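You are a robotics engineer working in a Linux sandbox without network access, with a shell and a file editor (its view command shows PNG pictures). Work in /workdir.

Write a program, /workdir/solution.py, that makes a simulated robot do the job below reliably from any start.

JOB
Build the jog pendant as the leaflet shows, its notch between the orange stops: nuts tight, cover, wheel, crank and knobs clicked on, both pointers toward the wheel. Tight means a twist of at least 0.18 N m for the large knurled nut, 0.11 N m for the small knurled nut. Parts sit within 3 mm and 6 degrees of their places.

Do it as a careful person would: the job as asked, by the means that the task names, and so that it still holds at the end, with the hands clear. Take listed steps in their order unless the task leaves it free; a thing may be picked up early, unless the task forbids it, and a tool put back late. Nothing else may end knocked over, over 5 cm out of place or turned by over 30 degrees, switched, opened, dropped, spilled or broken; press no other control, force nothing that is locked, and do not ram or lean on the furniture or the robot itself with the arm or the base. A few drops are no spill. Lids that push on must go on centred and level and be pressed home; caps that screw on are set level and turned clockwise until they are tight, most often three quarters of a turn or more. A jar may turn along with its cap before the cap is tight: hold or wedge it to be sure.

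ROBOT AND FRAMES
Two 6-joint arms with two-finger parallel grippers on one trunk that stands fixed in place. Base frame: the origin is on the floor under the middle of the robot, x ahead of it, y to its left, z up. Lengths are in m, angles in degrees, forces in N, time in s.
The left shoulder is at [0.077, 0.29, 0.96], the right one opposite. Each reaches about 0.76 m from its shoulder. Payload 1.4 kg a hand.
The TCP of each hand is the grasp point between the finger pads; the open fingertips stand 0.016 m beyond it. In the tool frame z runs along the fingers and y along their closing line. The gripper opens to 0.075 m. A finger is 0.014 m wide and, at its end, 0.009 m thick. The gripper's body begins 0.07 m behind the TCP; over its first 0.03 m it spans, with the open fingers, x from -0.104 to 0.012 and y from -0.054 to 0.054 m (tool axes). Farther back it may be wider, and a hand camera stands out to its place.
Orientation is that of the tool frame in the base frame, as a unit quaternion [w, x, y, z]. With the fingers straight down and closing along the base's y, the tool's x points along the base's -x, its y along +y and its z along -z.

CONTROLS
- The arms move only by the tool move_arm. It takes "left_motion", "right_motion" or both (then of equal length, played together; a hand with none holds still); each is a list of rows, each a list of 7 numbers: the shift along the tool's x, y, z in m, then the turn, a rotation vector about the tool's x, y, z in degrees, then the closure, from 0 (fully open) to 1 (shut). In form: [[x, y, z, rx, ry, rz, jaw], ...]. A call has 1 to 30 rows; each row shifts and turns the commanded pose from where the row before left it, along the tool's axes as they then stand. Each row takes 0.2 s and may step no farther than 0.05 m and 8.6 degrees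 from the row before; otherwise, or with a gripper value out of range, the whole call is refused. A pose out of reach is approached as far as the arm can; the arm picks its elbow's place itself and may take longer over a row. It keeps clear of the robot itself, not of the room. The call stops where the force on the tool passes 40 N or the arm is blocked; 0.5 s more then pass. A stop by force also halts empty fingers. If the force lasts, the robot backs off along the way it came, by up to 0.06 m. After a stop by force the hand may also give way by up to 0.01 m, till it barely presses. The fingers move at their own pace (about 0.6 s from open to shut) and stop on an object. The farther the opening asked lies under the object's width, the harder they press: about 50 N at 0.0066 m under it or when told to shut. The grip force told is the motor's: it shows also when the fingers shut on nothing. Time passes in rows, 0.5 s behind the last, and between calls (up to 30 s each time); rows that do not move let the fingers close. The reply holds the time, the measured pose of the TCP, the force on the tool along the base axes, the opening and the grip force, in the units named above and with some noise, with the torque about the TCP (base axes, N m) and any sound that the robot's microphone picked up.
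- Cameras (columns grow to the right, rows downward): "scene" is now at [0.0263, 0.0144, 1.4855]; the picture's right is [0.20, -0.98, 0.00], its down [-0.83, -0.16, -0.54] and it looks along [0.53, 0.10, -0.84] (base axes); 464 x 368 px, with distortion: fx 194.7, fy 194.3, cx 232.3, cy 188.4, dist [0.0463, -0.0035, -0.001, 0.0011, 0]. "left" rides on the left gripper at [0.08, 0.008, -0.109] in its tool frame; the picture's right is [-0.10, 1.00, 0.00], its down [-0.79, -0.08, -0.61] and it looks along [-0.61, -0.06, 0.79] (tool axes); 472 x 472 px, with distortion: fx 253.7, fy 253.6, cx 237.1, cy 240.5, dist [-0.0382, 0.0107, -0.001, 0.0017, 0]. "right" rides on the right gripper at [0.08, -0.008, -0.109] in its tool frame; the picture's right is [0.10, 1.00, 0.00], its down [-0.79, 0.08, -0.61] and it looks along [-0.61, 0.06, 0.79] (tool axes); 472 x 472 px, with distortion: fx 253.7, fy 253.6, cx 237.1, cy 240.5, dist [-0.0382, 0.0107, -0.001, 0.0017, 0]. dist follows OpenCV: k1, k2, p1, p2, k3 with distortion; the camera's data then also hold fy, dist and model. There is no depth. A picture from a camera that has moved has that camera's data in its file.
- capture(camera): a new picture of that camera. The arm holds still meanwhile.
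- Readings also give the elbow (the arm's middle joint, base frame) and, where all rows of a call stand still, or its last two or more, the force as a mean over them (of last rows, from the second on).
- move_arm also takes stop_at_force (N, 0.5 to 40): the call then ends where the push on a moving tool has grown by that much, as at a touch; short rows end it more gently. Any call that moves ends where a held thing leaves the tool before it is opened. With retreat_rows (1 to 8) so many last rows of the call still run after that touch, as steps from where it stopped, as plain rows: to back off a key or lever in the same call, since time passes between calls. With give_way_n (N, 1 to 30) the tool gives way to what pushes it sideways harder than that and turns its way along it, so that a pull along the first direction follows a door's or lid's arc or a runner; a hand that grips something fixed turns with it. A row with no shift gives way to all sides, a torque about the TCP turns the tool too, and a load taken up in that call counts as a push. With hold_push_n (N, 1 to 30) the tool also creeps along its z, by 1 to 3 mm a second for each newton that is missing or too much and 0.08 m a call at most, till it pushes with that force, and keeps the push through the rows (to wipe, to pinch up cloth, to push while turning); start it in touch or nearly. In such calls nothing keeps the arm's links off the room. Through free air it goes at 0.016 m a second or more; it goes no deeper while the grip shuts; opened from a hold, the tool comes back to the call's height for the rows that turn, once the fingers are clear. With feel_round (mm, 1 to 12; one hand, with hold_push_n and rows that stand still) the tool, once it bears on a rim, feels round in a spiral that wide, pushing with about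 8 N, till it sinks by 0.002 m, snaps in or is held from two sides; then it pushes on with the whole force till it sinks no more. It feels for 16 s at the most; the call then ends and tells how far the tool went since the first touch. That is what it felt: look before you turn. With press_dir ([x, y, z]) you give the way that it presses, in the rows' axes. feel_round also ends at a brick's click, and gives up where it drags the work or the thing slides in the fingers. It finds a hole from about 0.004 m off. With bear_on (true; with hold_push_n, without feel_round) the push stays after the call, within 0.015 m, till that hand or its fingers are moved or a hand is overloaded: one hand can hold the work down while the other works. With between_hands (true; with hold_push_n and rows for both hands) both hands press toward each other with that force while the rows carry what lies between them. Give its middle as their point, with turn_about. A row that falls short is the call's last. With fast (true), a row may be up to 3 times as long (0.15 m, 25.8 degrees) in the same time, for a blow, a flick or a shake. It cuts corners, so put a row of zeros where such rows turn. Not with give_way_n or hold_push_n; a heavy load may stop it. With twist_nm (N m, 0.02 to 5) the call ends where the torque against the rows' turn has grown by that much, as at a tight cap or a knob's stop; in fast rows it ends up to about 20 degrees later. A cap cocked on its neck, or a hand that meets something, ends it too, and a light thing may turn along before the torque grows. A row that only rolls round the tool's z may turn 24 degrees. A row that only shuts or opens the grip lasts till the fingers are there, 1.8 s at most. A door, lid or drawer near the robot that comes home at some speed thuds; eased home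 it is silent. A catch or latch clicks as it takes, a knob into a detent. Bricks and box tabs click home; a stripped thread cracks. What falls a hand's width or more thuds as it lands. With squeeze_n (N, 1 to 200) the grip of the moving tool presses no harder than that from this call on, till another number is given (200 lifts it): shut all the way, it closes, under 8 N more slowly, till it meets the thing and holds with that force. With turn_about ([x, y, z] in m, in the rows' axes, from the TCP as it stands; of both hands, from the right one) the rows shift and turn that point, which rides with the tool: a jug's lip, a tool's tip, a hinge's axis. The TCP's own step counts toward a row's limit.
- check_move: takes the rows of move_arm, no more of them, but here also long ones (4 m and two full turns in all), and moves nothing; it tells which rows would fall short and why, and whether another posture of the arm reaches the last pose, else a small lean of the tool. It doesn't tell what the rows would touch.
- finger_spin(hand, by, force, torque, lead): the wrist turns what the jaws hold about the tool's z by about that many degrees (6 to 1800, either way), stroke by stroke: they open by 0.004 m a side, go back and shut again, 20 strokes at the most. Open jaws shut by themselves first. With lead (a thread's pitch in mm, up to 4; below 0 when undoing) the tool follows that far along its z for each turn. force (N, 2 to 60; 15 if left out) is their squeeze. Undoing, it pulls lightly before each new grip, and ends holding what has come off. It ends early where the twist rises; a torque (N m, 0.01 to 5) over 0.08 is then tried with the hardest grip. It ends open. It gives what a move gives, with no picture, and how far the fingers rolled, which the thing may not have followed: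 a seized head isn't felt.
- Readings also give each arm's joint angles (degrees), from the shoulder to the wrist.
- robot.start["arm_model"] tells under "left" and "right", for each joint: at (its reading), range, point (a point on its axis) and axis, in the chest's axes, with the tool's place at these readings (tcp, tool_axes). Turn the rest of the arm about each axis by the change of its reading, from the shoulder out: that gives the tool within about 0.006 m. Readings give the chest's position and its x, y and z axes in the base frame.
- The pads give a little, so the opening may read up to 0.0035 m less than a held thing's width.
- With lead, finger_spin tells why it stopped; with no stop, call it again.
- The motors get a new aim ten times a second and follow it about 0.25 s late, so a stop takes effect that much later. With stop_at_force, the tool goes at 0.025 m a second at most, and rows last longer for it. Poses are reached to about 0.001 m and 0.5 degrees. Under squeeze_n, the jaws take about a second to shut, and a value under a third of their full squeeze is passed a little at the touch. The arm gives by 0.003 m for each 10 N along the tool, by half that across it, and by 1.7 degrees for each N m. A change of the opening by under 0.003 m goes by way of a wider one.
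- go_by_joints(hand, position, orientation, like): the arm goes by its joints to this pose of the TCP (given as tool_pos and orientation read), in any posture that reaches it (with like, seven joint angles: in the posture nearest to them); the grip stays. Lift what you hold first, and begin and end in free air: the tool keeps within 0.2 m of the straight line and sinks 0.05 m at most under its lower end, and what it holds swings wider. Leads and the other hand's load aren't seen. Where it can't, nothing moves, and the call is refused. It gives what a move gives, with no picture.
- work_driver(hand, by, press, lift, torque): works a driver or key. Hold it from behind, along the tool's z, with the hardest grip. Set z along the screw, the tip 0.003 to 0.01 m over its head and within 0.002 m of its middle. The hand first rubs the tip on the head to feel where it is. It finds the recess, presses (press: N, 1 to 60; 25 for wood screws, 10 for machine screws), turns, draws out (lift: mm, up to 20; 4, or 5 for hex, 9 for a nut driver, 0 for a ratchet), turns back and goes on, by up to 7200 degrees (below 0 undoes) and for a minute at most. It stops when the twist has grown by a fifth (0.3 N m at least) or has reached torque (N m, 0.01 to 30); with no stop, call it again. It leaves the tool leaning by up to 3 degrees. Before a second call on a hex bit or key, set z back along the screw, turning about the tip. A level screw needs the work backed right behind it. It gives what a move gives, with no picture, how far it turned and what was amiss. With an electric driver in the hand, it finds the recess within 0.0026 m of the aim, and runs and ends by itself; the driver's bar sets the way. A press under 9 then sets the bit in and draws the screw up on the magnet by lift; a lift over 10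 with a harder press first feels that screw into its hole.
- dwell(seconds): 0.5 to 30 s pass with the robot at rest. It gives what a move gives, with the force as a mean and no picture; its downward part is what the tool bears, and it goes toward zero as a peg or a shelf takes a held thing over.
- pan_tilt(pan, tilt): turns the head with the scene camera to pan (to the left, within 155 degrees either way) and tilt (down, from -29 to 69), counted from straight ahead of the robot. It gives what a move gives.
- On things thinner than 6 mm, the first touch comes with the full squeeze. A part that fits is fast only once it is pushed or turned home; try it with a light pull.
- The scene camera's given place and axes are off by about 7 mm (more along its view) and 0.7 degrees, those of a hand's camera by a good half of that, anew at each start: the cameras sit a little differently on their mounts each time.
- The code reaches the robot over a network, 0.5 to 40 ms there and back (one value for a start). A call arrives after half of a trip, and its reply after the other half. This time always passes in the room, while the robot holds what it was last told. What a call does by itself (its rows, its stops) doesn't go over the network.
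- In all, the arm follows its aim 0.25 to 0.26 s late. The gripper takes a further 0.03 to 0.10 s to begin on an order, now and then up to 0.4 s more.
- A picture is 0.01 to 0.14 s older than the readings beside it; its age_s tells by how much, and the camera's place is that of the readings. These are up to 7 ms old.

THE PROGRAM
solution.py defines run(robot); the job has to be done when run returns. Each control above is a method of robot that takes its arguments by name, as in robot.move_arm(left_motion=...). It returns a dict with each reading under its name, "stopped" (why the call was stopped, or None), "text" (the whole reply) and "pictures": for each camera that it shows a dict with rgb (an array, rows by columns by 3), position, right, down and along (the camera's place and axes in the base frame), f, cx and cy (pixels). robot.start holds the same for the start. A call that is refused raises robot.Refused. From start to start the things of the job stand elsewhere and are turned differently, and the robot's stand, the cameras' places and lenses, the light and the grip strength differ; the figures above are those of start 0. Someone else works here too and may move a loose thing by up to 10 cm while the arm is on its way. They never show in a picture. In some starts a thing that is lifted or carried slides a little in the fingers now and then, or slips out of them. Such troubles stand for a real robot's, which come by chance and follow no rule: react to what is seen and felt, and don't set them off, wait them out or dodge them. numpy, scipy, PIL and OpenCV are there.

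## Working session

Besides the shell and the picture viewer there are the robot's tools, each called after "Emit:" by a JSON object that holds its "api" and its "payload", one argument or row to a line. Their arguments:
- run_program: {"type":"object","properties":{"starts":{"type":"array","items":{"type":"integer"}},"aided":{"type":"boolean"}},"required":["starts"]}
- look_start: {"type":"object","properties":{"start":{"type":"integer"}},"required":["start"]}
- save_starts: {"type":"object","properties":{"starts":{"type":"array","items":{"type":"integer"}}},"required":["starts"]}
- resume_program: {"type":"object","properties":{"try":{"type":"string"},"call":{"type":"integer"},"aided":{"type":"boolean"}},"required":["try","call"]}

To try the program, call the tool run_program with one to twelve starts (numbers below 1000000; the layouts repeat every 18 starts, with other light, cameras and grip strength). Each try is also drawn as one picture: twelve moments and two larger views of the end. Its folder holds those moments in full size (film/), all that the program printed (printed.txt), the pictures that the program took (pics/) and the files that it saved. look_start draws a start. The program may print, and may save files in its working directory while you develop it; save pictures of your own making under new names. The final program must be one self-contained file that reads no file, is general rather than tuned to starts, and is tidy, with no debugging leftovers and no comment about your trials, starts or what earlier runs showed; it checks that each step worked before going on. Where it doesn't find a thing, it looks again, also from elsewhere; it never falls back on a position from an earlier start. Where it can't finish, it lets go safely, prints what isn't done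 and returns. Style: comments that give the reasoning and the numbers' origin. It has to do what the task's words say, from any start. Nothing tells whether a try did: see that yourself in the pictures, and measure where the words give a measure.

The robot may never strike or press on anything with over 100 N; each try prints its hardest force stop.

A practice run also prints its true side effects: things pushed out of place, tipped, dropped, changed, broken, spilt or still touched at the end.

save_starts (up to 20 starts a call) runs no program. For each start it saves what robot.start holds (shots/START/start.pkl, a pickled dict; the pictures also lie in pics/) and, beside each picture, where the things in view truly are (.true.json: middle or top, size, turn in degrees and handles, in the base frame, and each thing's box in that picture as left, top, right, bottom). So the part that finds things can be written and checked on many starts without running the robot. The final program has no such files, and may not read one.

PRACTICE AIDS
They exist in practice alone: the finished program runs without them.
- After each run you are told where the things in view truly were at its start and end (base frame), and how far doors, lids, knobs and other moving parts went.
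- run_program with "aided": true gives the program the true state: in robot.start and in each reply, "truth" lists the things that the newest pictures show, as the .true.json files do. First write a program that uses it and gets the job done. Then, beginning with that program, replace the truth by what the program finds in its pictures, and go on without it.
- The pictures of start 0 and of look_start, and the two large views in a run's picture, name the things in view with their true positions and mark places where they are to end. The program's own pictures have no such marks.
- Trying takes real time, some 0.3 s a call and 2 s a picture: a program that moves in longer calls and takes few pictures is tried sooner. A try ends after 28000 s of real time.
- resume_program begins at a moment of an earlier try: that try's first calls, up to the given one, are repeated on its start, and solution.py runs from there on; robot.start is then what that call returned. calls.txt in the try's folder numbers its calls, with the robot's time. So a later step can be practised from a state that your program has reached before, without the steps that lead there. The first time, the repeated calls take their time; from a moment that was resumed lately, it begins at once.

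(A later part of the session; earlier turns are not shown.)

```bash
cd /workdir; cat src/c_parts.py src/z_dev.py; cat build.sh t_job.py t_exp.py; cat ev lg
```

```text
# ---------------------------------------------------------------------------
# The things on the bench. Each has its origin under its middle and x toward the pendant's wheel end.
# The sizes were measured from close-up pictures, to about 0.2 mm; edges are drawn where their bevels
# make them appear.
# ---------------------------------------------------------------------------

SWITCH_XS, ENCODER_X = (-44.0, -10.0), 46.0     # the three axes, from the shell's middle
BOARD_X, BOARD_TOP = 6.1, 1.6
POINTER = np.array([(-1.3, 2.25, 15.8), (8.2, 0, 15.8), (-1.3, -2.25, 15.8)])      # on top of a knob


def cradle_shape():
    def section(inner):
        return [(inner, 13.8), (inner + 7.85, 13.8), (inner + 7.85, 23), (inner + 1.7, 23), (inner, 19.8)]
    s = Shape()
    s.box(-94.8, 94.8, -49.95, 49.95, 3, 13.8)
    for sx, sy in itertools.product((-1, 1), repeat=2):
        s.prism(*[[(sx * x, sy * y, z) for x, z in section(78.7)] for y in (14.1, 28)])
        s.prism(*[[(sx * x, sy * y, z) for y, z in section(29.65)] for x in (50, 74)])
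    s.paint("orange", (-69, -62, -55), (-34, 34), [22])
    s.paint("orange", [-83], (-23, -19, 19, 23), [22])
    s.paint("metal", range(-88, 89, 22), (-44, -10, 10, 44), [14])
    return s


def shell_shape():
    s = Shape()
    s.box(-78, 78, -29.05, 29.05, 0.45, 3, edges=False)
    s.rect(-78, 78, -29.05, 29.05, 0.45)
    s.box(75.4, 78, -29.05, 29.05, 0.45, 17.55, edges=False)
    s.box(-78, -75.4, -29.05, 29.05, 0.45, 7.55, edges=False)
    for side in (-1, 1):
        s.box(-78, 78, side * 26.35, side * 29.05, 0.45, 17.55, edges=False)
        s.box(-78, -75.4, side * 6.6, side * 29.05, 0.45, 17.55, edges=False)
        for x in (-78, 78):
            s.line((x, side * 29.05, 0.45), (x, side * 29.05, 17.55))
    for x, y in ((78, 29.05), (75.4, 26.35)):
        half = [(x, y, 17.55), (-x, y, 17.55), (-x, 6.6, 17.55), (-x, 6.6, 7.55)]
        s.loop(half + [(a, -b, c) for a, b, c in half[::-1]])
    for x in (-54, -30, 3, 66):
        for edge in (x - 2.75, x + 2.75):
            s.line((edge, -26.35, 7), (edge, 26.35, 7))
    for x, y in ((3, 19), (-30, -19)):
        s.cone((x, y, 7), 4.4, 2.17, rims=(True, False))
        s.cone((x, y, 11.4), 3, 2.17, 1, rims=(False, True))
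    s.paint("black", range(-66, 67, 22), (-12, 0, 12), [7])
    s.paint("black", range(-75, 76, 15), (-26, 26), [15])
    return s


def board_shape():
    s, top = Shape(), BOARD_TOP
    rim, wall = top + 4.7, top + 3.3        # the seats' rims slope inward
    s.box(-66.25, 66.25, -24.7, 24.7, 0, top, edges=False)
    s.rect(-66.25, 66.25, -24.7, 24.7, top - 0.2)
    s.box(2.45, 13.35, -12.1, 12.1, top, 16.9)
    for x in vec(*SWITCH_XS) - BOARD_X:
        for half, z in ((12.8, rim), (12.8, top), (10.4, wall), (10.4, top)):
            s.rect(x - half, x + half, -half, half, z)
        for side in (-1, 1):
            s.box(x - 12.7, x + 12.7, side * 10.55, side * 12.7, top, wall, edges=False)
            s.box(x + side * 10.55, x + side * 12.7, -12.7, 12.7, top, wall, edges=False)
    x = ENCODER_X - BOARD_X
    for radius, z in ((21.3, rim), (21.3, top), (18.7, wall), (18.7, top)):
        s.circle(vec(x, 0, z), radius)
    for angle in range(0, 360, 45):
        s.solid([rot(Z * a) @ (r, 0, z) + x * X
                 for a in (angle, angle + 45) for r in (20.2, 21.7) for z in (top, wall)])
    for x, y in itertools.product(-59.3 + 7.52 * vec(0, 1, 2, 5, 6), (-18.6, 18.6)):      # solder pads
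        s.rect(x - 1, x + 1, y - 2.2, y + 2.2, top + 0.2)
    s.paint("green", (-62, -41, -28, -8, 8, 18, 61), (-21.5, 21.5), [top])
    s.paint("green", (32, 40, 48), (-8, 8), [top])
    s.paint("pale", (5.5, 10.5), (-8, 0, 8), [17])
    return s


def add_spindle(s, bottom, radius, shoulder):
    """A threaded bushing with a chamfered shoulder, and the 6 mm shaft that stands 10 mm out of it."""
    s.cone((0, 0, bottom), shoulder - 1.5 - bottom, radius, rims=(True, False))
    s.cone((0, 0, shoulder - 1.5), 1.5, radius, radius - 0.9, rims=(False, True))
    s.cone((0, 0, shoulder), 9.3, 3, rims=(False, False))
    s.cone((0, 0, shoulder + 9.3), 0.8, 3, 1.7, rims=(False, True))


def switch_shape():
    s = Shape()
    s.box(-9.8, 9.8, -9.8, 9.8, 0.4, 17.6)
    add_spindle(s, 17.6, 4.9, 29.7)
    s.paint("navy", (-7.5, 7.5), (-7.5, 7.5), [17.6])
    s.paint_round("navy", (9.8, 5), (9.8, 12), count=4)
    return s


def encoder_shape():
    s = Shape()
    s.cone((0, 0, 0.6), 17.2, 17.8)
    add_spindle(s, 17.8, 7, 36.1)
    s.paint_round("mirror", (11, 17.8), (15, 17.8))
    return s


def gland_shape():
    s = Shape()
    s.box(-5.9, 5.9, -9.4, 9.4, 0.3, 12.8)
    s.box(5.9, 10.5, -5.8, 5.8, 2, 11.9)
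    s.box(10.5, 13.7, -9.4, 9.4, 0.3, 12.3)
    s.cone((-5.9, 0, 6.6), 16.2, 5.7, 4.15, axis=-X)
    s.paint("slate", (-3.5, 3.5, 11.5), (-6.5, 0, 6.5), [12.8])
    s.paint("slate", (-10, -14, -18), [0], [11.8])
    return s


def cover_shape():
    s = Shape()
    s.box(-78, 78, -29.05, 29.05, 0.3, 12.7)
    for x, radius in zip((*SWITCH_XS, ENCODER_X), (5.3, 5.3, 7.3)):
        s.circle(vec(x, 0, 12.7), radius)
    s.paint("black", (-72, -58, -27, 8, 26, 58, 72), (-23, -10, 10, 23), [12.7])
    return s


def washer_shape(radius, hole, bottom, height, colour):
    s = Shape()
    s.tube((0, 0, bottom), height - bottom, hole, radius)
    s.paint_round(colour, *[(hole + share * (radius - hole), height) for share in (0.35, 0.65)])
    return s


def wheel_shape():
    s = Shape()
    s.cone((0, 0, 0.3), 11.55, 22.95, rims=(True, False))
    s.cone((0, 0, 11.85), 1.85, 22.95, 21.65)
    for radius in (4.8, 2.6):
        s.circle(vec(0, -15, 13.7), radius)
    s.paint("black", (-16, -9, 9, 16), (-8, 0, 8), [13.7])
    s.paint_round("brass", (3.7, 13.7), centre=(0, -15), count=8)
    return s


def knob_shape():
    s = Shape()
    s.cone((0, 0, 0.2), 14.1, 9.65)
    s.cone((0, 0, 14.3), 1.5, 9.65, 8.05, rims=(False, True))
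    for _ in range(3):      # drawn thrice: it alone tells where the knob points
        s.loop(POINTER)
    s.paint("blue", (-3.5, 0, 3.5), (-5.5, 5.5), [15.8])
    s.paint("blue", [-5.5], (-2, 2), [15.8])
    s.paint("pale", (-0.5, 1, 2.5), [0], [15.8])
    return s


def crank_shape():
    s = Shape()
    s.cone((0, 0, 0), 7.4, 2.2, rims=(False, False))
    s.cone((0, 0, 7.4), 17.1, 5.3, 6, rims=(True, False))
    s.cone((0, 0, 24.5), 1.8, 6, 4.2)
    s.paint_round("red", (5.5, 12), (5.9, 20), (2.5, 26.9), count=8)
    return s


def rest_shape():
    s = Shape()
    s.box(-60, 60, -33, 33, 0, 3)
    for x in (-47.7, 47.7):
        s.box(x - 3.8, x + 3.8, -33, 33, 3, 15.6)
    s.paint("grey", range(-30, 31, 15), (-27, -9, 9, 27), [3])
    s.paint("grey", (-47.7, 47.7), (-27, -9, 9, 27), [15.6])
    return s


def peg_shape():
    s = Shape()
    for bottom, top, radius in ((0, 3.5, 20), (3.5, 11.5, 12.8), (11.5, 16.3, 6.25)):
        s.cone((0, 0, bottom), top - bottom, radius)
    s.paint_round("grey", (17, 3.5), (10, 11.5), (3, 16.3), count=8)
    return s


def block_shape():
    s = Shape()
    s.box(-19.9, 19.9, -19.9, 19.9, 0.3, 13.8)
    s.circle(vec(0, 0, 13.8), 3)
    s.paint("grey", (-16, -6, 6, 16), (-16, -6, 6, 16), [13.8])
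    return s


class Kind:
    """A kind of thing.

    turn: the smallest turn about z after which it looks the same (0 if round).
    grips: each the place of the fingertips, the width between them, the yaws of the tool that suit, and a cost.
    """

    def __init__(self, name, shape, turn, grips=(), count=1):
        self.name, self.shape, self.turn, self.grips, self.count = name, shape, turn, grips, count
        shape.round = turn == 0
        shape.corners[shape.corners[:, 2] < 1.2, 2] = 0     # below the bevels
        self.height = shape.corners[:, 2].max()
        self.radius = np.linalg.norm(shape.corners[:, :2], axis=1).max()
        self.middle = Z * self.height / 2
        self.envelope = ConvexHull(shape.corners).equations
        self.skin = np.vstack([shape.points[::2], shape.corners[ConvexHull(shape.corners).vertices]])
        self.stances, self.may_lean = [pose()], False


ACROSS, ALONG, ALL_ROUND = (0, 180), (90, 270), range(0, 360, 15)
ROUGH = 6       # the cost of a grip that only serves to get a thing out of a corner


def rim_grips(width):
    """A thin round thing is best taken with the fingertips at its very bottom."""
    return [((0, 0, 0.3), width, ALL_ROUND, 0), ((0, 0, 2), width, ALL_ROUND, 3)]


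CRADLE = Kind("cradle", cradle_shape(), 360)
SHELL = Kind("back shell", shell_shape(), 360,
             [((x, 0, 5), 57.7, ACROSS, abs(x) / 40) for x in (0, -22, 22)]
             + [((20, y, 8.5), 2.7, ACROSS, ROUGH) for y in (-27.7, 27.7)])    # by one wall
BOARD = Kind("circuit board", board_shape(), 360, [((7.9, 0, 6), 23.8, ACROSS, 0), ((7.9, 0, 9), 10.8, ALONG, 0.5)])
SWITCH = Kind("rotary switch", switch_shape(), 90,
              [((0, 0, 8), 19.8, ACROSS + ALONG, 0), ((0, 0, 20), 9.8, ALL_ROUND, ROUGH)], count=2)
ENCODER = Kind("encoder", encoder_shape(), 0, [((0, 0, 10.5), 35, ALL_ROUND, 0)])
GLAND = Kind("cable gland", gland_shape(), 360,
             [((-2, 0, 6), 18.8, ACROSS, 0), ((-4.2, 0, 1.5), 35.8, ALONG, ROUGH),
              ((-2, 0, 5), 33, (25, 40, 140, 155, 205, 220, 320, 335), ROUGH + 2)])     # askew, by its corners
COVER = Kind("front cover", cover_shape(), 360, [((x, 0, 2), 57.8, ACROSS, abs(x) / 40) for x in (0, -22, 22)])
RING = Kind("scale ring", washer_shape(26.95, 7.9, 1.1, 5, "metal"), 0, rim_grips(54.8))
SMALL_NUT = Kind("small nut", washer_shape(11.2, 5.55, 0.2, 7.65, "metal"), 0, rim_grips(22.3), count=2)
LARGE_NUT = Kind("large nut", washer_shape(12.9, 7.35, 0.9, 7.8, "brass"), 0, rim_grips(25.1))
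WHEEL = Kind("hand wheel", wheel_shape(), 360, rim_grips(45.6))
KNOB = Kind("knob", knob_shape(), 360, [((0, 0, 3), 19.8, ALL_ROUND, 0)], count=2)
CRANK = Kind("crank", crank_shape(), 0, [((0, 0, 13), 12, ALL_ROUND, 0)])
REST = Kind("board rest", rest_shape(), 180)
PEG = Kind("ring peg", peg_shape(), 0)
BLOCK = Kind("crank block", block_shape(), 90)
LOOSE_KINDS = [SHELL, BOARD, SWITCH, ENCODER, GLAND, COVER, RING, SMALL_NUT, LARGE_NUT, WHEEL, KNOB, CRANK,
               REST, PEG, BLOCK]
BOARD.may_lean = RING.may_lean = LARGE_NUT.may_lean = True
BOARD.stances.append(pose(Z * 12))
RING.stances.append(pose(Z * 12))
CRANK.stances.append(pose((-13, 0, 4.8), rot(Y * 86.5)))


# ======================= DEV ONLY =======================
import pickle as _pickle, time as _time, traceback as _tb
class _Rec:
    def __init__(s,robot):
        s._r=robot; s.start=robot.start; s.Refused=robot.Refused; s.log=[('start',{},s._strip(robot.start))]; s.n=0; s.npic=0; s.truth={}
    def _strip(s,r):
        r=dict(r)
        if 'pictures' in r: r['pictures']={c:{k:v for k,v in p.items() if k!='rgb'} for c,p in r['pictures'].items()}
        return r
    def __getattr__(s,name):
        def f(**k):
            r=getattr(s._r,name)(**k); s.log.append((name,k,s._strip(r))); s.n+=1
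            if name=='capture': s.npic+=1; r['pictures'][k['camera']]['index']=s.npic
            if 'time_s' in r: s.t=r['time_s']
            extra=[l for l in r.get('text','').split('\n') if not l.startswith(('time_s','left_','right_','chest','head','left joints','right joints','stops so far')) and l.strip()]
            if extra and name!='capture': dbg('  >>',name,*extra,quiet=True)
            return r
        return f
    t=0
REC=None; MARKS=[]; LINES=[]; VIEWS={}
_view_init=View.__init__
def _vi(s,picture,cam,gripper):
    _view_init(s,picture,cam,gripper); s.index=picture.get('index')
View.__init__=_vi
def _fmt(a):
    if isinstance(a,(float,np.floating)): return '%.2f'%a
    if isinstance(a,np.ndarray): return '['+' '.join('%.1f'%x for x in a.ravel())+']'
    return str(a)
def dbg(*a,quiet=False,view=None,show=(),fit=None,**k):
    line=' '.join(_fmt(x) for x in a)+''.join(f' {n}={_fmt(x)}' for n,x in k.items())
    if fit is not None: line+=' q=%.2f n=%d'%(fit.quality,fit.count)
    if view is not None:
        line+=f' #{view.index}'
        VIEWS[view.index]=dict(cam=view.cam,gripper=[T for _,T in view.gripper],things=[(t.kind.name,t.T.copy()) for t in BENCH[0].things] if BENCH else [])
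    if REC is not None: line='%4d %4.0fs '%(REC.n+N0,REC.t)+line
    LINES.append(line)
    if not quiet and LOUD: print(line)
BENCH=[]; N0=0; LOUD=False
def _kind(name): return [k for k in LOOSE_KINDS+[CRADLE] if k.name==name][0]
def _state(b):
    ix=lambda t:None if t is None else b.things.index(t)
    return dict(n=REC.n+N0,things=[{**t.__dict__,'kind':t.kind.name} for t in b.things],
        arms=[{**{k:v for k,v in a.__dict__.items() if k!='link'},'held':ix(a.held)} for a in b.arms],
        bench={k:v for k,v in b.__dict__.items() if k not in('link','arms','things','cradle','seated','last_goal','shunned')},seated={k:ix(t) for k,t in getattr(b,'seated',{}).items()},clicks=b.link.clicks,state={k:v for k,v in b.link.state.items() if k not in('pictures','truth')})
CHECK={}
def checkpoint(b,name):
    CHECK[name]=_pickle.loads(_pickle.dumps(_state(b))); dbg('CHECKPOINT',name)
def restore(cls,robot,st):
    global N0
    N0=st['n']; b=cls.__new__(cls); b.link=Link(robot); b.link.state={**st['state'],**b.link.state}; b.__dict__.update(st['bench']); b.things=[]; b.last_goal=None; b.shunned=[]; b.link.clicks=st.get('clicks',0); b.__dict__.setdefault('turned',{}); b.__dict__.setdefault('tight',set())
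    for d in st['things']:
        t=Thing(_kind(d['kind']),d['T']); t.__dict__.update({**d,'kind':t.kind}); b.things.append(t)
    b.cradle=b.things[0]; b.arms=[]; b.seated={k:b.things[i] for k,i in st['seated'].items()}
    for d in st['arms']:
        a=Arm.__new__(Arm); a.__dict__.update(d); a.link=b.link; a.held=None if d['held'] is None else b.things[d['held']]; b.arms.append(a)
    BENCH[:]=[b]; return b
def dev_run(robot,main):
    global REC
    REC=_Rec(robot); np.set_printoptions(precision=2,suppress=True,linewidth=200); t0=_time.time(); c0=_time.process_time()
    try: main(REC)
    except Exception: LINES.append(_tb.format_exc()); print(_tb.format_exc().strip().split("\n")[-1][:200])
    _pickle.dump(dict(n0=N0,log=REC.log,marks=MARKS,views=VIEWS,check=CHECK),open('rec.pkl','wb')); open('log.txt','w').write('\n'.join(LINES)+'\n')
    print('real %.0f cpu %.0f'%(_time.time()-t0,_time.process_time()-c0))
def tr(b,*names):
    o=[]; T=b.link.state.get('truth',[]); c=[t for t in T if 'cradle' in t['name']]
    if c: tr.c=np.array(c[0]['centre'])*(1000,1000,0)+(0,0,740)
    for t in T:
        if any(n in t['name'] for n in names) and t['centre'][2]>.765 and hasattr(tr,'c'): o+=[t['name'][-5:],(np.array(t['centre'])*1000-tr.c).round(),wrap(t['yaw']+90),t['tilt']]
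    return ' '.join(_fmt(x) for x in o).replace('.00','').replace('.0 ',' ').replace('.0]',']')
#!/bin/bash
cd /workdir; (cat src/[a-y]*_*.py src/z_dev.py; cat "$@") > solution.py; python3 -m py_compile solution.py
_run=run
def run(robot): dev_run(robot,_run)
_run=run
_tighten=Job.tighten
def _yaw(job,x,name):
    T=job.link.state.get('truth',[]); tr(job)
    return [t['yaw'] for t in T if name in t['name'] and hasattr(tr,'c') and abs(t['centre'][0]*1000-tr.c[0]-x)<4 and abs(t['centre'][1]*1000-tr.c[1])<4]
def tighten(self,seat):
    _tighten(self,seat)
    if seat.name=='far nut' or hasattr(seat,'probed'): return
    seat.probed=True
    nut,foot=self.seated[seat.name],self.place_of(seat)[:3,3]-Z*self.THREAD
    arm,middle=self.wrench(foot); w=2*nut.kind.radius
    def measure():
        self.look(arm); return gap(self.nut_grip(foot,middle-10),arm.tool())
    arm.jaws(w+8,squeeze_n=200); self.travel(arm,shifted(self.nut_grip(foot,middle-10),Z*25)); self.descend(arm,measure,25,15); arm.creep(-Z*15)
    for T in (0.08,0.11,0.14,0.18,0.22,0.26):
        arm.trace([self.nut_grip(foot,middle-20),self.nut_grip(foot,middle-10)]); m=measure(); y0=_yaw(self,foot[0],'nut')
        arm.jaws(0,squeeze_n=35)
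        st=arm.trace([self.nut_grip(foot,y) for y in middle-10+np.linspace(0.7,20,29)],twist_nm=T); y=yaw_of(arm.aimed()@pose(yaw=180))-middle+10; tz=arm.twist()
        arm.jaws(w+8,squeeze_n=200); self.look(arm); y1=_yaw(self,foot[0],'nut')
        dbg('UNDO',seat.name,T,'hand',y,'tz',tz,'nut',y0,y1,st and st[:50])
        if not st: break
    arm.creep(Z*22); _tighten(self,seat)
Job.tighten=tighten
def run(robot): dev_run(robot,_run)
#!/bin/bash
# ev run [from to] : key events
d=$(ls -d /workdir/runs/$1 | tail -1)
awk -v a=${2:-0} -v b=${3:-99999} '($1+0>=a && $1+0<=b)' $d/log.txt | grep -E "${P:-errand|relay|TROUBLE|>>|seated|found|gone|flip}" | grep -v "stops so far: [0-9]*, the hardest at [0-9]* N$" | sed 's/   */ /g; s/^ //; s/-0\.0\([] ]\)/0\1/g; s/\([ []\)0\.0\([] ]\)/\10\2/g; s/>> move_arm //; s/\[True, True\]//; s/; the commanded pose.*//; s/(the readings are.*//; s/\.00 / /g; s/ [0-9]*s / /' | cut -c1-${W:-120}
#!/bin/bash
# lg run [from] [to] [exclude]
d=$(ls -d /workdir/runs/$1 | tail -1)
awk -v a=${2:-0} -v b=${3:-99999} '($1+0>=a && $1+0<=b)' $d/log.txt | grep -v "look \|parent \|CHECKP\|mount \|stops so far: [0-9]*, the hardest at [0-9]* N$" | grep -v "${4:-NOTHING}" | sed 's/   */ /g; s/^ //; s/-0\.0 /0 /g; s/ 0\.0 / 0 /g; s/\[0\.0 /[0 /g' | cut -c1-${W:-190}
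```

```bash
cd /workdir; cat src/df_find.py
```

```text
# ---------------------------------------------------------------------------
# Finding things by colour and outline.
# ---------------------------------------------------------------------------

def slide(layers, which, uv, shifts):
    """The mean (0 to 1) of layers[which] at the pixels uv, for each of the pixel shifts."""
    at = np.round(uv[:, None] + shifts).astype(int)
    return layers[which[:, None], at[..., 1].clip(0, layers.shape[1] - 1),
                  at[..., 0].clip(0, layers.shape[2] - 1)].mean(axis=0) / 255


def colour_scores(view, own, bodies=(), shifts=np.zeros((1, 2))):
    """How well the paints of the (shape, pose) pairs agree with the picture: each group has to."""
    groups = [(colour, apply(T, spots)) for shape, T in own for colour, spots in shape.paints]
    if not groups:
        return np.ones(len(shifts))
    spots, logs = np.vstack([spots for _, spots in groups]), []
    uv, seen = view.pixels(spots), view.sees(spots, bodies, own)
    group = np.repeat(np.arange(len(groups)), [len(spots) for _, spots in groups])
    for k in np.unique(group[seen]):
        mine = uv[seen & (group == k)]
        logs.append(np.log(0.1 + 0.9 * slide(view.colour(groups[k][0])[None], np.zeros(len(mine), int), mine, shifts)))
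    return np.exp(np.mean(logs, axis=0)) if logs else np.full(len(shifts), 0.6)


def best_matches(views, members, poses, reach, bodies=(), gripper=True, axes=np.eye(3)):
    """The poses, each slid along the first two axes by up to reach mm to where it matches best; best first."""
    pixel = np.linalg.norm(poses[0][:3, 3] - views[0].eye) / views[0].f[0]
    count = int(np.clip(reach / pixel / 1.3, 2, 20))
    moves = np.mgrid[-count:count + 1, -count:count + 1].reshape(2, -1).T * reach / count @ axes[:3, :2].T
    matches = []
    for T in poses:
        own, total = [(s, T @ M) for s, M in members], np.zeros(len(moves))
        for view in views:
            points, uv, normals = view.edges(own, bodies, gripper)
            if len(uv) >= 10:
                every, middle = len(uv) // 130 + 1, points.mean(axis=0)
                directions = np.round(np.arctan2(normals[:, 1], normals[:, 0]) / (np.pi / 8)).astype(int) % 8
                shifts = view.pixels(middle + moves) - view.pixels(middle)
                scores = slide(view.edge_maps, directions[::every], uv[::every], shifts)
                scores = scores * np.sqrt(colour_scores(view, own, bodies, shifts)) * len(uv) / (len(uv) + 4)
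                if view is not views[0]:
                    scores = cv2.dilate(scores.reshape(2 * count + 1, -1), np.ones((3, 3))).ravel()
                total += scores
        matches.append((total.max(), shifted(T, moves[total.argmax()])))
    return [T for _, T in sorted(matches, key=lambda m: -m[0])]


def sunk(points, bodies):
    """How deep the points lie in the mat or in the bodies."""
    return -min([points[:, 2].min()] + [shape.distance(apply(inv(T), points)).min() for shape, T in bodies])


def locate(views, shape, poses, prior, reach, bodies=(), tries=3, mean=None, search=4.0, riders=(), skin=None):
    """The best fit of a shape, and the riders fixed to it, near one of the poses; with its quality (0 to about 0.7)."""
    best, members = Fit(poses[0]), [(shape, pose()), *riders]
    for T in best_matches(views, members, poses, reach, bodies)[:tries]:
        fit = fit_edges(views, members, T, prior, bodies, search, mean)
        if fit.count:
            own = [(s, fit.T @ M) for s, M in members]
            colours = np.mean([colour_scores(view, own, bodies)[0] for view in views])
            fit.quality = fit.support * np.sqrt(colours) - 0.01 * fit.slip
            if skin is not None:
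                fit.quality -= 0.03 * max(0.0, sunk(apply(fit.T, skin), bodies) - 2.5)
        if fit.quality > best.quality:
            best = fit
    return best


def find_cradle(view):
    """The cradle's fit, found by its four orange stops, whose spread in the picture tells the distance."""
    orange, best = (view.colour("orange") * view.clear > 180).astype(np.uint8), Fit(pose())
    count, clusters = cv2.connectedComponents(cv2.dilate(orange, np.ones((35, 35))))
    for k in range(1, count):
        uv = np.argwhere((clusters == k) & (orange > 0))[:, ::-1]
        if len(uv) < 60:
            continue
        rays = view.rays(uv)
        rays /= np.maximum(-rays[:, 2:], 0.1)
        spreads, axes = np.linalg.eigh(np.cov(rays[:, :2].T))
        yaw = np.degrees(np.arctan2(axes[1, 0], axes[0, 0]))
        # The stops' middle lies 71 mm from the cradle's and 20 mm up; they spread by 30 mm across.
        poses = [pose(view.eye + rays.mean(axis=0) * 30 * scale / np.sqrt(spreads[1]), yaw=yaw + flip + turn)
                 @ pose((71, 0, -20))
                 for flip in (0, 180) for turn in (-6, -3, 0, 3, 6) for scale in (0.9, 0.95, 1, 1.05, 1.1)]
        fit = locate([view], CRADLE.shape, poses, spread(20, 20, 20, 5, 5, 5), 12, tries=5, search=10)
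        best = max(best, fit, key=lambda fit: fit.quality)
    return best


class Plan:
    """The colours of several views, laid out as seen from above on level planes."""

    CELL = 2.5

    def __init__(self, views, low, high):
        self.views, self.layers = views, {}
        self.grid = np.stack(np.meshgrid(*[np.arange(a, b, self.CELL) for a, b in zip(low, high)], indexing="ij"), -1)
        self.region = np.ones(self.grid.shape[:2], bool)      # where proposals are made

    def mat_region(self):
        """The cells of the mat, with the things on it filled in: a rectangle, less what hides its far side."""
        def disc(radius):
            return cv2.getStructuringElement(cv2.MORPH_ELLIPSE, (2 * int(radius / self.CELL) + 1,) * 2)
        mat = cv2.morphologyEx(np.uint8(self.layer("mat", 0) > 0.6), cv2.MORPH_OPEN, disc(5))
        patches = cv2.connectedComponents(mat, connectivity=4)[1]
        mat = np.uint8(patches == 1 + np.bincount(patches.ravel(), minlength=2)[1:].argmax())
        mat = cv2.morphologyEx(np.pad(mat, 30), cv2.MORPH_CLOSE, disc(60))[30:-30, 30:-30] > 0
        rows, columns = mat.sum(axis=1), mat.sum(axis=0)
        mat &= (rows > 0.3 * rows.max())[:, None] & (columns > 0.3 * columns.max())
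        return np.maximum.accumulate(mat[::-1])[::-1] & np.maximum.accumulate(mat.any(axis=1))[:, None]

    def layer(self, colour, z):
        z = 3 * round(z / 3)
        if (colour, z) not in self.layers:
            points = np.dstack([self.grid, np.full(self.grid.shape[:2], z)])
            totals, weights = {name: 2e-4 for name in (["mat"] if colour == "mat" else COLOURS)}, 1e-3
            for view in self.views:
                uv, ray = np.float32(view.pixels(points)), points - view.eye
                weight = cv2.remap(view.clear, uv, None, cv2.INTER_NEAREST) * (ray @ view.cam[:3, 2] > 20)
                # Near views from straight above count most: less is hidden in them.
                weight = np.float32(weight * (ray[..., 2] / np.square(ray).sum(axis=2) * 300) ** 4)
                weights = weights + weight
                for name in totals:
                    totals[name] = totals[name] + weight / 255 * cv2.remap(view.colour(name), uv, None, cv2.INTER_LINEAR)
            self.layers.update({(name, z): total / weights for name, total in totals.items()})
        return self.layers[colour, z]

    def mean_over(self, colour, spots):
        """For each cell, the mean match of the colour at the spots, counted from that cell."""
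        total = np.zeros(self.grid.shape[:2], np.float32)
        for x, y, z in spots:
            move = np.float32([[1, 0, -round(y / self.CELL)], [0, 1, -round(x / self.CELL)]])
            total += cv2.warpAffine(self.layer(colour, z), move, total.shape[::-1], flags=cv2.INTER_NEAREST)
        return total / len(spots)

    def proposals(self, kind, stance, count):
        """Up to count poses where the colours suggest such a thing in that stance."""
        best, which, poses = np.zeros(self.grid.shape[:2]), np.zeros(self.grid.shape[:2], int), []
        for yaw in np.arange(0, max(kind.turn, 1) if tilt_of(stance) < 1 else 360, 7.5 if kind.radius > 50 else 22.5):
            T = pose(yaw=yaw) @ stance
            groups = [self.mean_over(colour, apply(T, spots)) for colour, spots in kind.shape.paints]
            colour, spots = kind.shape.paints[0]
            halo = halo_of(apply(T, kind.shape.corners), apply(T, spots)[:, 2].mean())
            score = np.prod(np.array(groups) + 0.05, axis=0) ** (1 / len(groups))
            score *= 1 - 0.8 * self.mean_over(colour, halo)
            which[score > best] = len(poses)
            best = np.maximum(best, score)
            poses.append(T)
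        found, best = [], best * self.region
        top = best.max()
        while len(found) < count and best.max() > max(0.25, 0.5 * top):
            cell = np.unravel_index(best.argmax(), best.shape)
            found.append(shifted(poses[which[cell]], np.r_[self.grid[cell], 0]))
            best[np.linalg.norm(self.grid - self.grid[cell], axis=2) < min(kind.radius, 25) + 3] = 0
        return found


def halo_of(corners, z, count=20):
    """Points at height z that run 5 mm outside the outline of the corners as seen from above."""
    outline = corners[ConvexHull(corners[:, :2]).vertices, :2]
    outline = np.vstack([outline, outline[:1]])
    run = np.r_[0, np.cumsum(np.linalg.norm(np.diff(outline, axis=0), axis=1))]
    at = (np.arange(count) + 0.5) / count * run[-1]
    here, ahead = (np.column_stack([np.interp(at + d, run, c) for c in outline.T]) for d in (0, 0.1))
    return np.c_[here + 5 * unit(ahead - here)[:, ::-1] * (1, -1), np.full(count, z)]


class Thing:
    """A thing on the bench: its pose, and how well the pictures showed it."""

    def __init__(self, kind, T, quality=0.0):
        self.kind, self.T, self.quality = kind, T, quality
        self.fixed = False      # part of the assembly

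    @property
    def body(self):
        return self.kind.shape, self.T

    @property
    def middle(self):
        return apply(self.T, self.kind.middle)

    @property
    def corners(self):
        return apply(self.T, self.kind.shape.corners)

    def clashes(self, other):
        """Whether the two would have to be inside each other."""
        for a, b in ((self, other), (other, self)):
            points = np.vstack([a.middle] + [apply(a.T, spots) for _, spots in a.kind.shape.paints])
            planes = b.kind.envelope
            depth = -(apply(inv(b.T), points) @ planes[:, :3].T + planes[:, 3]).max(axis=1)
            if depth[0] > 0.5 or (depth > -1).mean() > 0.4:
                return True
        return False


FLAT = spread(5, 5, 1.2, 0.4, 0.4, 6)       # a thing that stands on the mat
PROPPED = spread(5, 5, 5, 8, 8, 6)          # a thing that lies on another


def on_mat(kind, T):
    return shifted(T, -Z * apply(T, kind.shape.corners)[:, 2].min())


def turned(kind, T, axis_angle):
    """T turned about the thing's middle."""
    middle = apply(T, kind.middle)
    return pose(middle, rot(axis_angle)) @ shifted(T, -middle)


def examine(views, kind, guess, bodies=(), reach=12.0):
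    """The Thing of this kind that the views show near the guess: on the mat, or else propped up."""
    def best_of(poses, prior, tries=3):
        return locate(views, kind.shape, poses, prior, reach, bodies, tries, skin=kind.skin if kind.may_lean else None)

    if kind.turn == 0 and tilt_of(guess) < 45:
        yaws = [0]
    elif kind.radius > 50:
        yaws = [flip + d for flip in range(0, kind.turn, 180) for d in (-4, 0, 4)]
    else:
        yaws = np.arange(0, kind.turn or 360, 15)
    poses, propped = [turned(kind, guess, Z * yaw) for yaw in yaws], []
    fit = best_of([on_mat(kind, T) for T in poses], FLAT)
    if tilt_of(guess) > 3 or guess[2, 3] > 3.5:
        propped.append(best_of([guess] if kind.may_lean else poses, PROPPED))
    best = max([fit] + propped, key=lambda fit: fit.quality)
    if kind.may_lean and best.quality > 0.15:
        base = best.T if best.quality > 0.3 else guess
        level = pose(base[:3, 3] * (1, 1, 0), yaw=yaw_of(base))
        propped.append(best_of([shifted(level, Z * z) for z in (8, 13, 17)], PROPPED))
        propped.append(best_of([on_mat(kind, turned(kind, level, rot(Z * way) @ X * tilt))
                                for tilt in (10, 20, 30) for way in range(0, 360, 45 if tilt < 15 else 30)], PROPPED, 5))
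    best = max([fit] + propped, key=lambda other: other.quality - 0.015 * (other is not fit))
    # What seems to lie a little inside its support is nearer to the camera than it looks.
    nearer = unit(views[0].eye - best.T[:3, 3]) * np.clip(sunk(apply(best.T, kind.skin), bodies), 0, 3) * (best is not fit)
    return Thing(kind, shifted(best.T, nearer), best.quality)


def mat_round(views, thing, bodies):
    """The share of the thing's outline beside which the mat shows."""
    halo, shows = halo_of(thing.corners, 0), []
    for view in views:
        seen = view.sees(halo, bodies, [thing.body])
        shows += list(sample(view.colour("mat"), view.pixels(halo)[None])[0, seen] / 255)
    return (np.sum(shows) + 1) / (len(shows) + 2)


def best_views(views, kind, T, bodies, count, least=0.45):
    """The views that show most of the thing, and at least that share of it: near ones, from different sides."""
    spots = apply(T, np.vstack([spots for _, spots in kind.shape.paints] + [kind.shape.points[::7]]))
    rays = np.array([view.eye - T[:3, 3] for view in views])
    shares, distances = np.array([view.sees(spots, bodies).mean() for view in views]), np.linalg.norm(rays, axis=1)
    worth = shares ** 3 / distances * (shares >= least) * (distances < 400)
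    worth[worth < worth.max() / 3], chosen = 0, []
    while len(chosen) < count and worth.any():
        chosen.append(worth.argmax())
        worth *= np.minimum(1, np.linalg.norm(unit(rays) - unit(rays[chosen[-1]]), axis=1) / 0.4)
    return [views[k] for k in chosen]


def identify(plan, wanted, known, floors=(0,)):
    """The things of the wanted kinds (a kind is listed once for each) that the plan's views show at these heights."""
    found, wanted, candidates, bodies = [], list(wanted), [], [thing.body for thing in known]

    def judge(kind, T):
        views = best_views(plan.views, kind, T, bodies, 2)
        thing = examine(views, kind, T, bodies) if views else Thing(kind, T)
        if 0.2 < thing.quality < 0.43 and len(views) > 1:       # far from the cradle, two views may disagree
            alone = examine(views[:1], kind, T, bodies)
            alone.quality -= 0.07
            thing = max(thing, alone, key=lambda thing: thing.quality)
        # A real thing has some mat round it, unlike its drawing on the leaflet or a patch of a larger thing.
        thing.quality *= min(1.0, 0.6 + mat_round(views, thing, bodies))
        return thing

    for kind, floor in itertools.product(dict.fromkeys(wanted), floors):
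        for stance in kind.stances:
            for T in plan.proposals(kind, shifted(stance, Z * floor), wanted.count(kind) + 3):
                if not any(map(Thing(kind, T).clashes, known)):
                    candidates.append(judge(kind, T))
    for thing in sorted(candidates, key=lambda thing: -thing.quality):
        if thing.quality > 0.36 and thing.kind in wanted and not any(map(thing.clashes, known + found)):
            wanted.remove(thing.kind)
            found.append(thing)
    return found


def pointer_turn(view, T):
    """The turn that lays a blurred white triangle best on the knob's pointer, whose edges are too short to fit."""
    rim = view.pixels(apply(T, [rot(Z * angle) @ (7.2, 0, 15.8) for angle in range(0, 360, 15)]))
    top = cv2.fillConvexPoly(np.zeros(view.image.shape[:2], np.uint8), np.int32(rim.round()), 1) > 0
    uv, (red, _, blue) = np.argwhere(top)[:, ::-1], view.image[top].T
    whiteness = red / (blue + 1)

    def misfit(move):
        corners = view.pixels(apply(T @ pose((*move[:2], 0), yaw=move[2]), POINTER))
        inward = unit(np.roll(corners, -1, axis=0) - corners)[:, ::-1] * (-1, 1)
        inside = ndtr(((uv[:, None] - corners) * inward).sum(axis=2) / 1.1)      # the lens blurs by 1.1 px
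        triangle = np.maximum(inside[:, 0] + inside[:, 1] - 1, 0) * inside[:, 2]
        terms = np.c_[triangle, np.ones(len(uv)), uv - uv.mean(axis=0)]
        weights = np.linalg.lstsq(terms, whiteness, rcond=None)[0]
        return terms @ (np.maximum(weights[0], 0), *weights[1:]) - whiteness

    start = min((vec(0, 0, yaw) for yaw in range(-180, 180, 15)), key=lambda move: misfit(move).var())
    fit = least_squares(misfit, start, x_scale=(1, 1, 10), max_nfev=20)
    return fit.x[2] if fit.fun.var() < 0.35 * whiteness.var() else None


def eyelet_turn(view, T):
    """The turn that lays the wheel's eyelet best on the brass in the picture."""
    turns, (_, spots) = np.arange(-25, 25.1, 0.5), WHEEL.shape.paints[-1]
    uv = view.pixels(np.array([apply(T @ pose(yaw=turn), spots) for turn in turns]))
    brass = np.float32(view.tone[..., 2])
    warmth = sample(brass, uv).mean(axis=1)
    weights = np.maximum(0, warmth - (0.7 * warmth.max() + 0.3 * warmth.min()))
    return weights @ turns / weights.sum() if warmth.max() > 0.25 else None


def trued(views, thing, bodies):
    """The pose of a wheel or knob turned to agree with its mark, which the fit of its whole outline hardly heeds."""
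    if thing.kind not in (WHEEL, KNOB):
        return thing.T
    mark, turn_of = (POINTER, pointer_turn) if thing.kind is KNOB else (WHEEL.shape.paints[-1][1], eyelet_turn)
    turns = []
    for view in views:
        fit = fit_edges([view], [(thing.kind.shape, pose())], thing.T, spread(2, 2, 2, 0.5, 0.5, 0.5), bodies)
        steep = angle_between(view.eye - thing.middle, thing.T[:3, 2]) < 52
        if fit.support > 0.35 and steep and view.sees(apply(fit.T, mark), bodies).all():
            turns.append(turn_of(view, fit.T))
    turns = [turn for turn in turns if turn is not None]
    dbg("trued", thing.kind.name, vec(*turns), quiet=True)
    return thing.T @ pose(yaw=np.mean(turns) if turns else 0)
```

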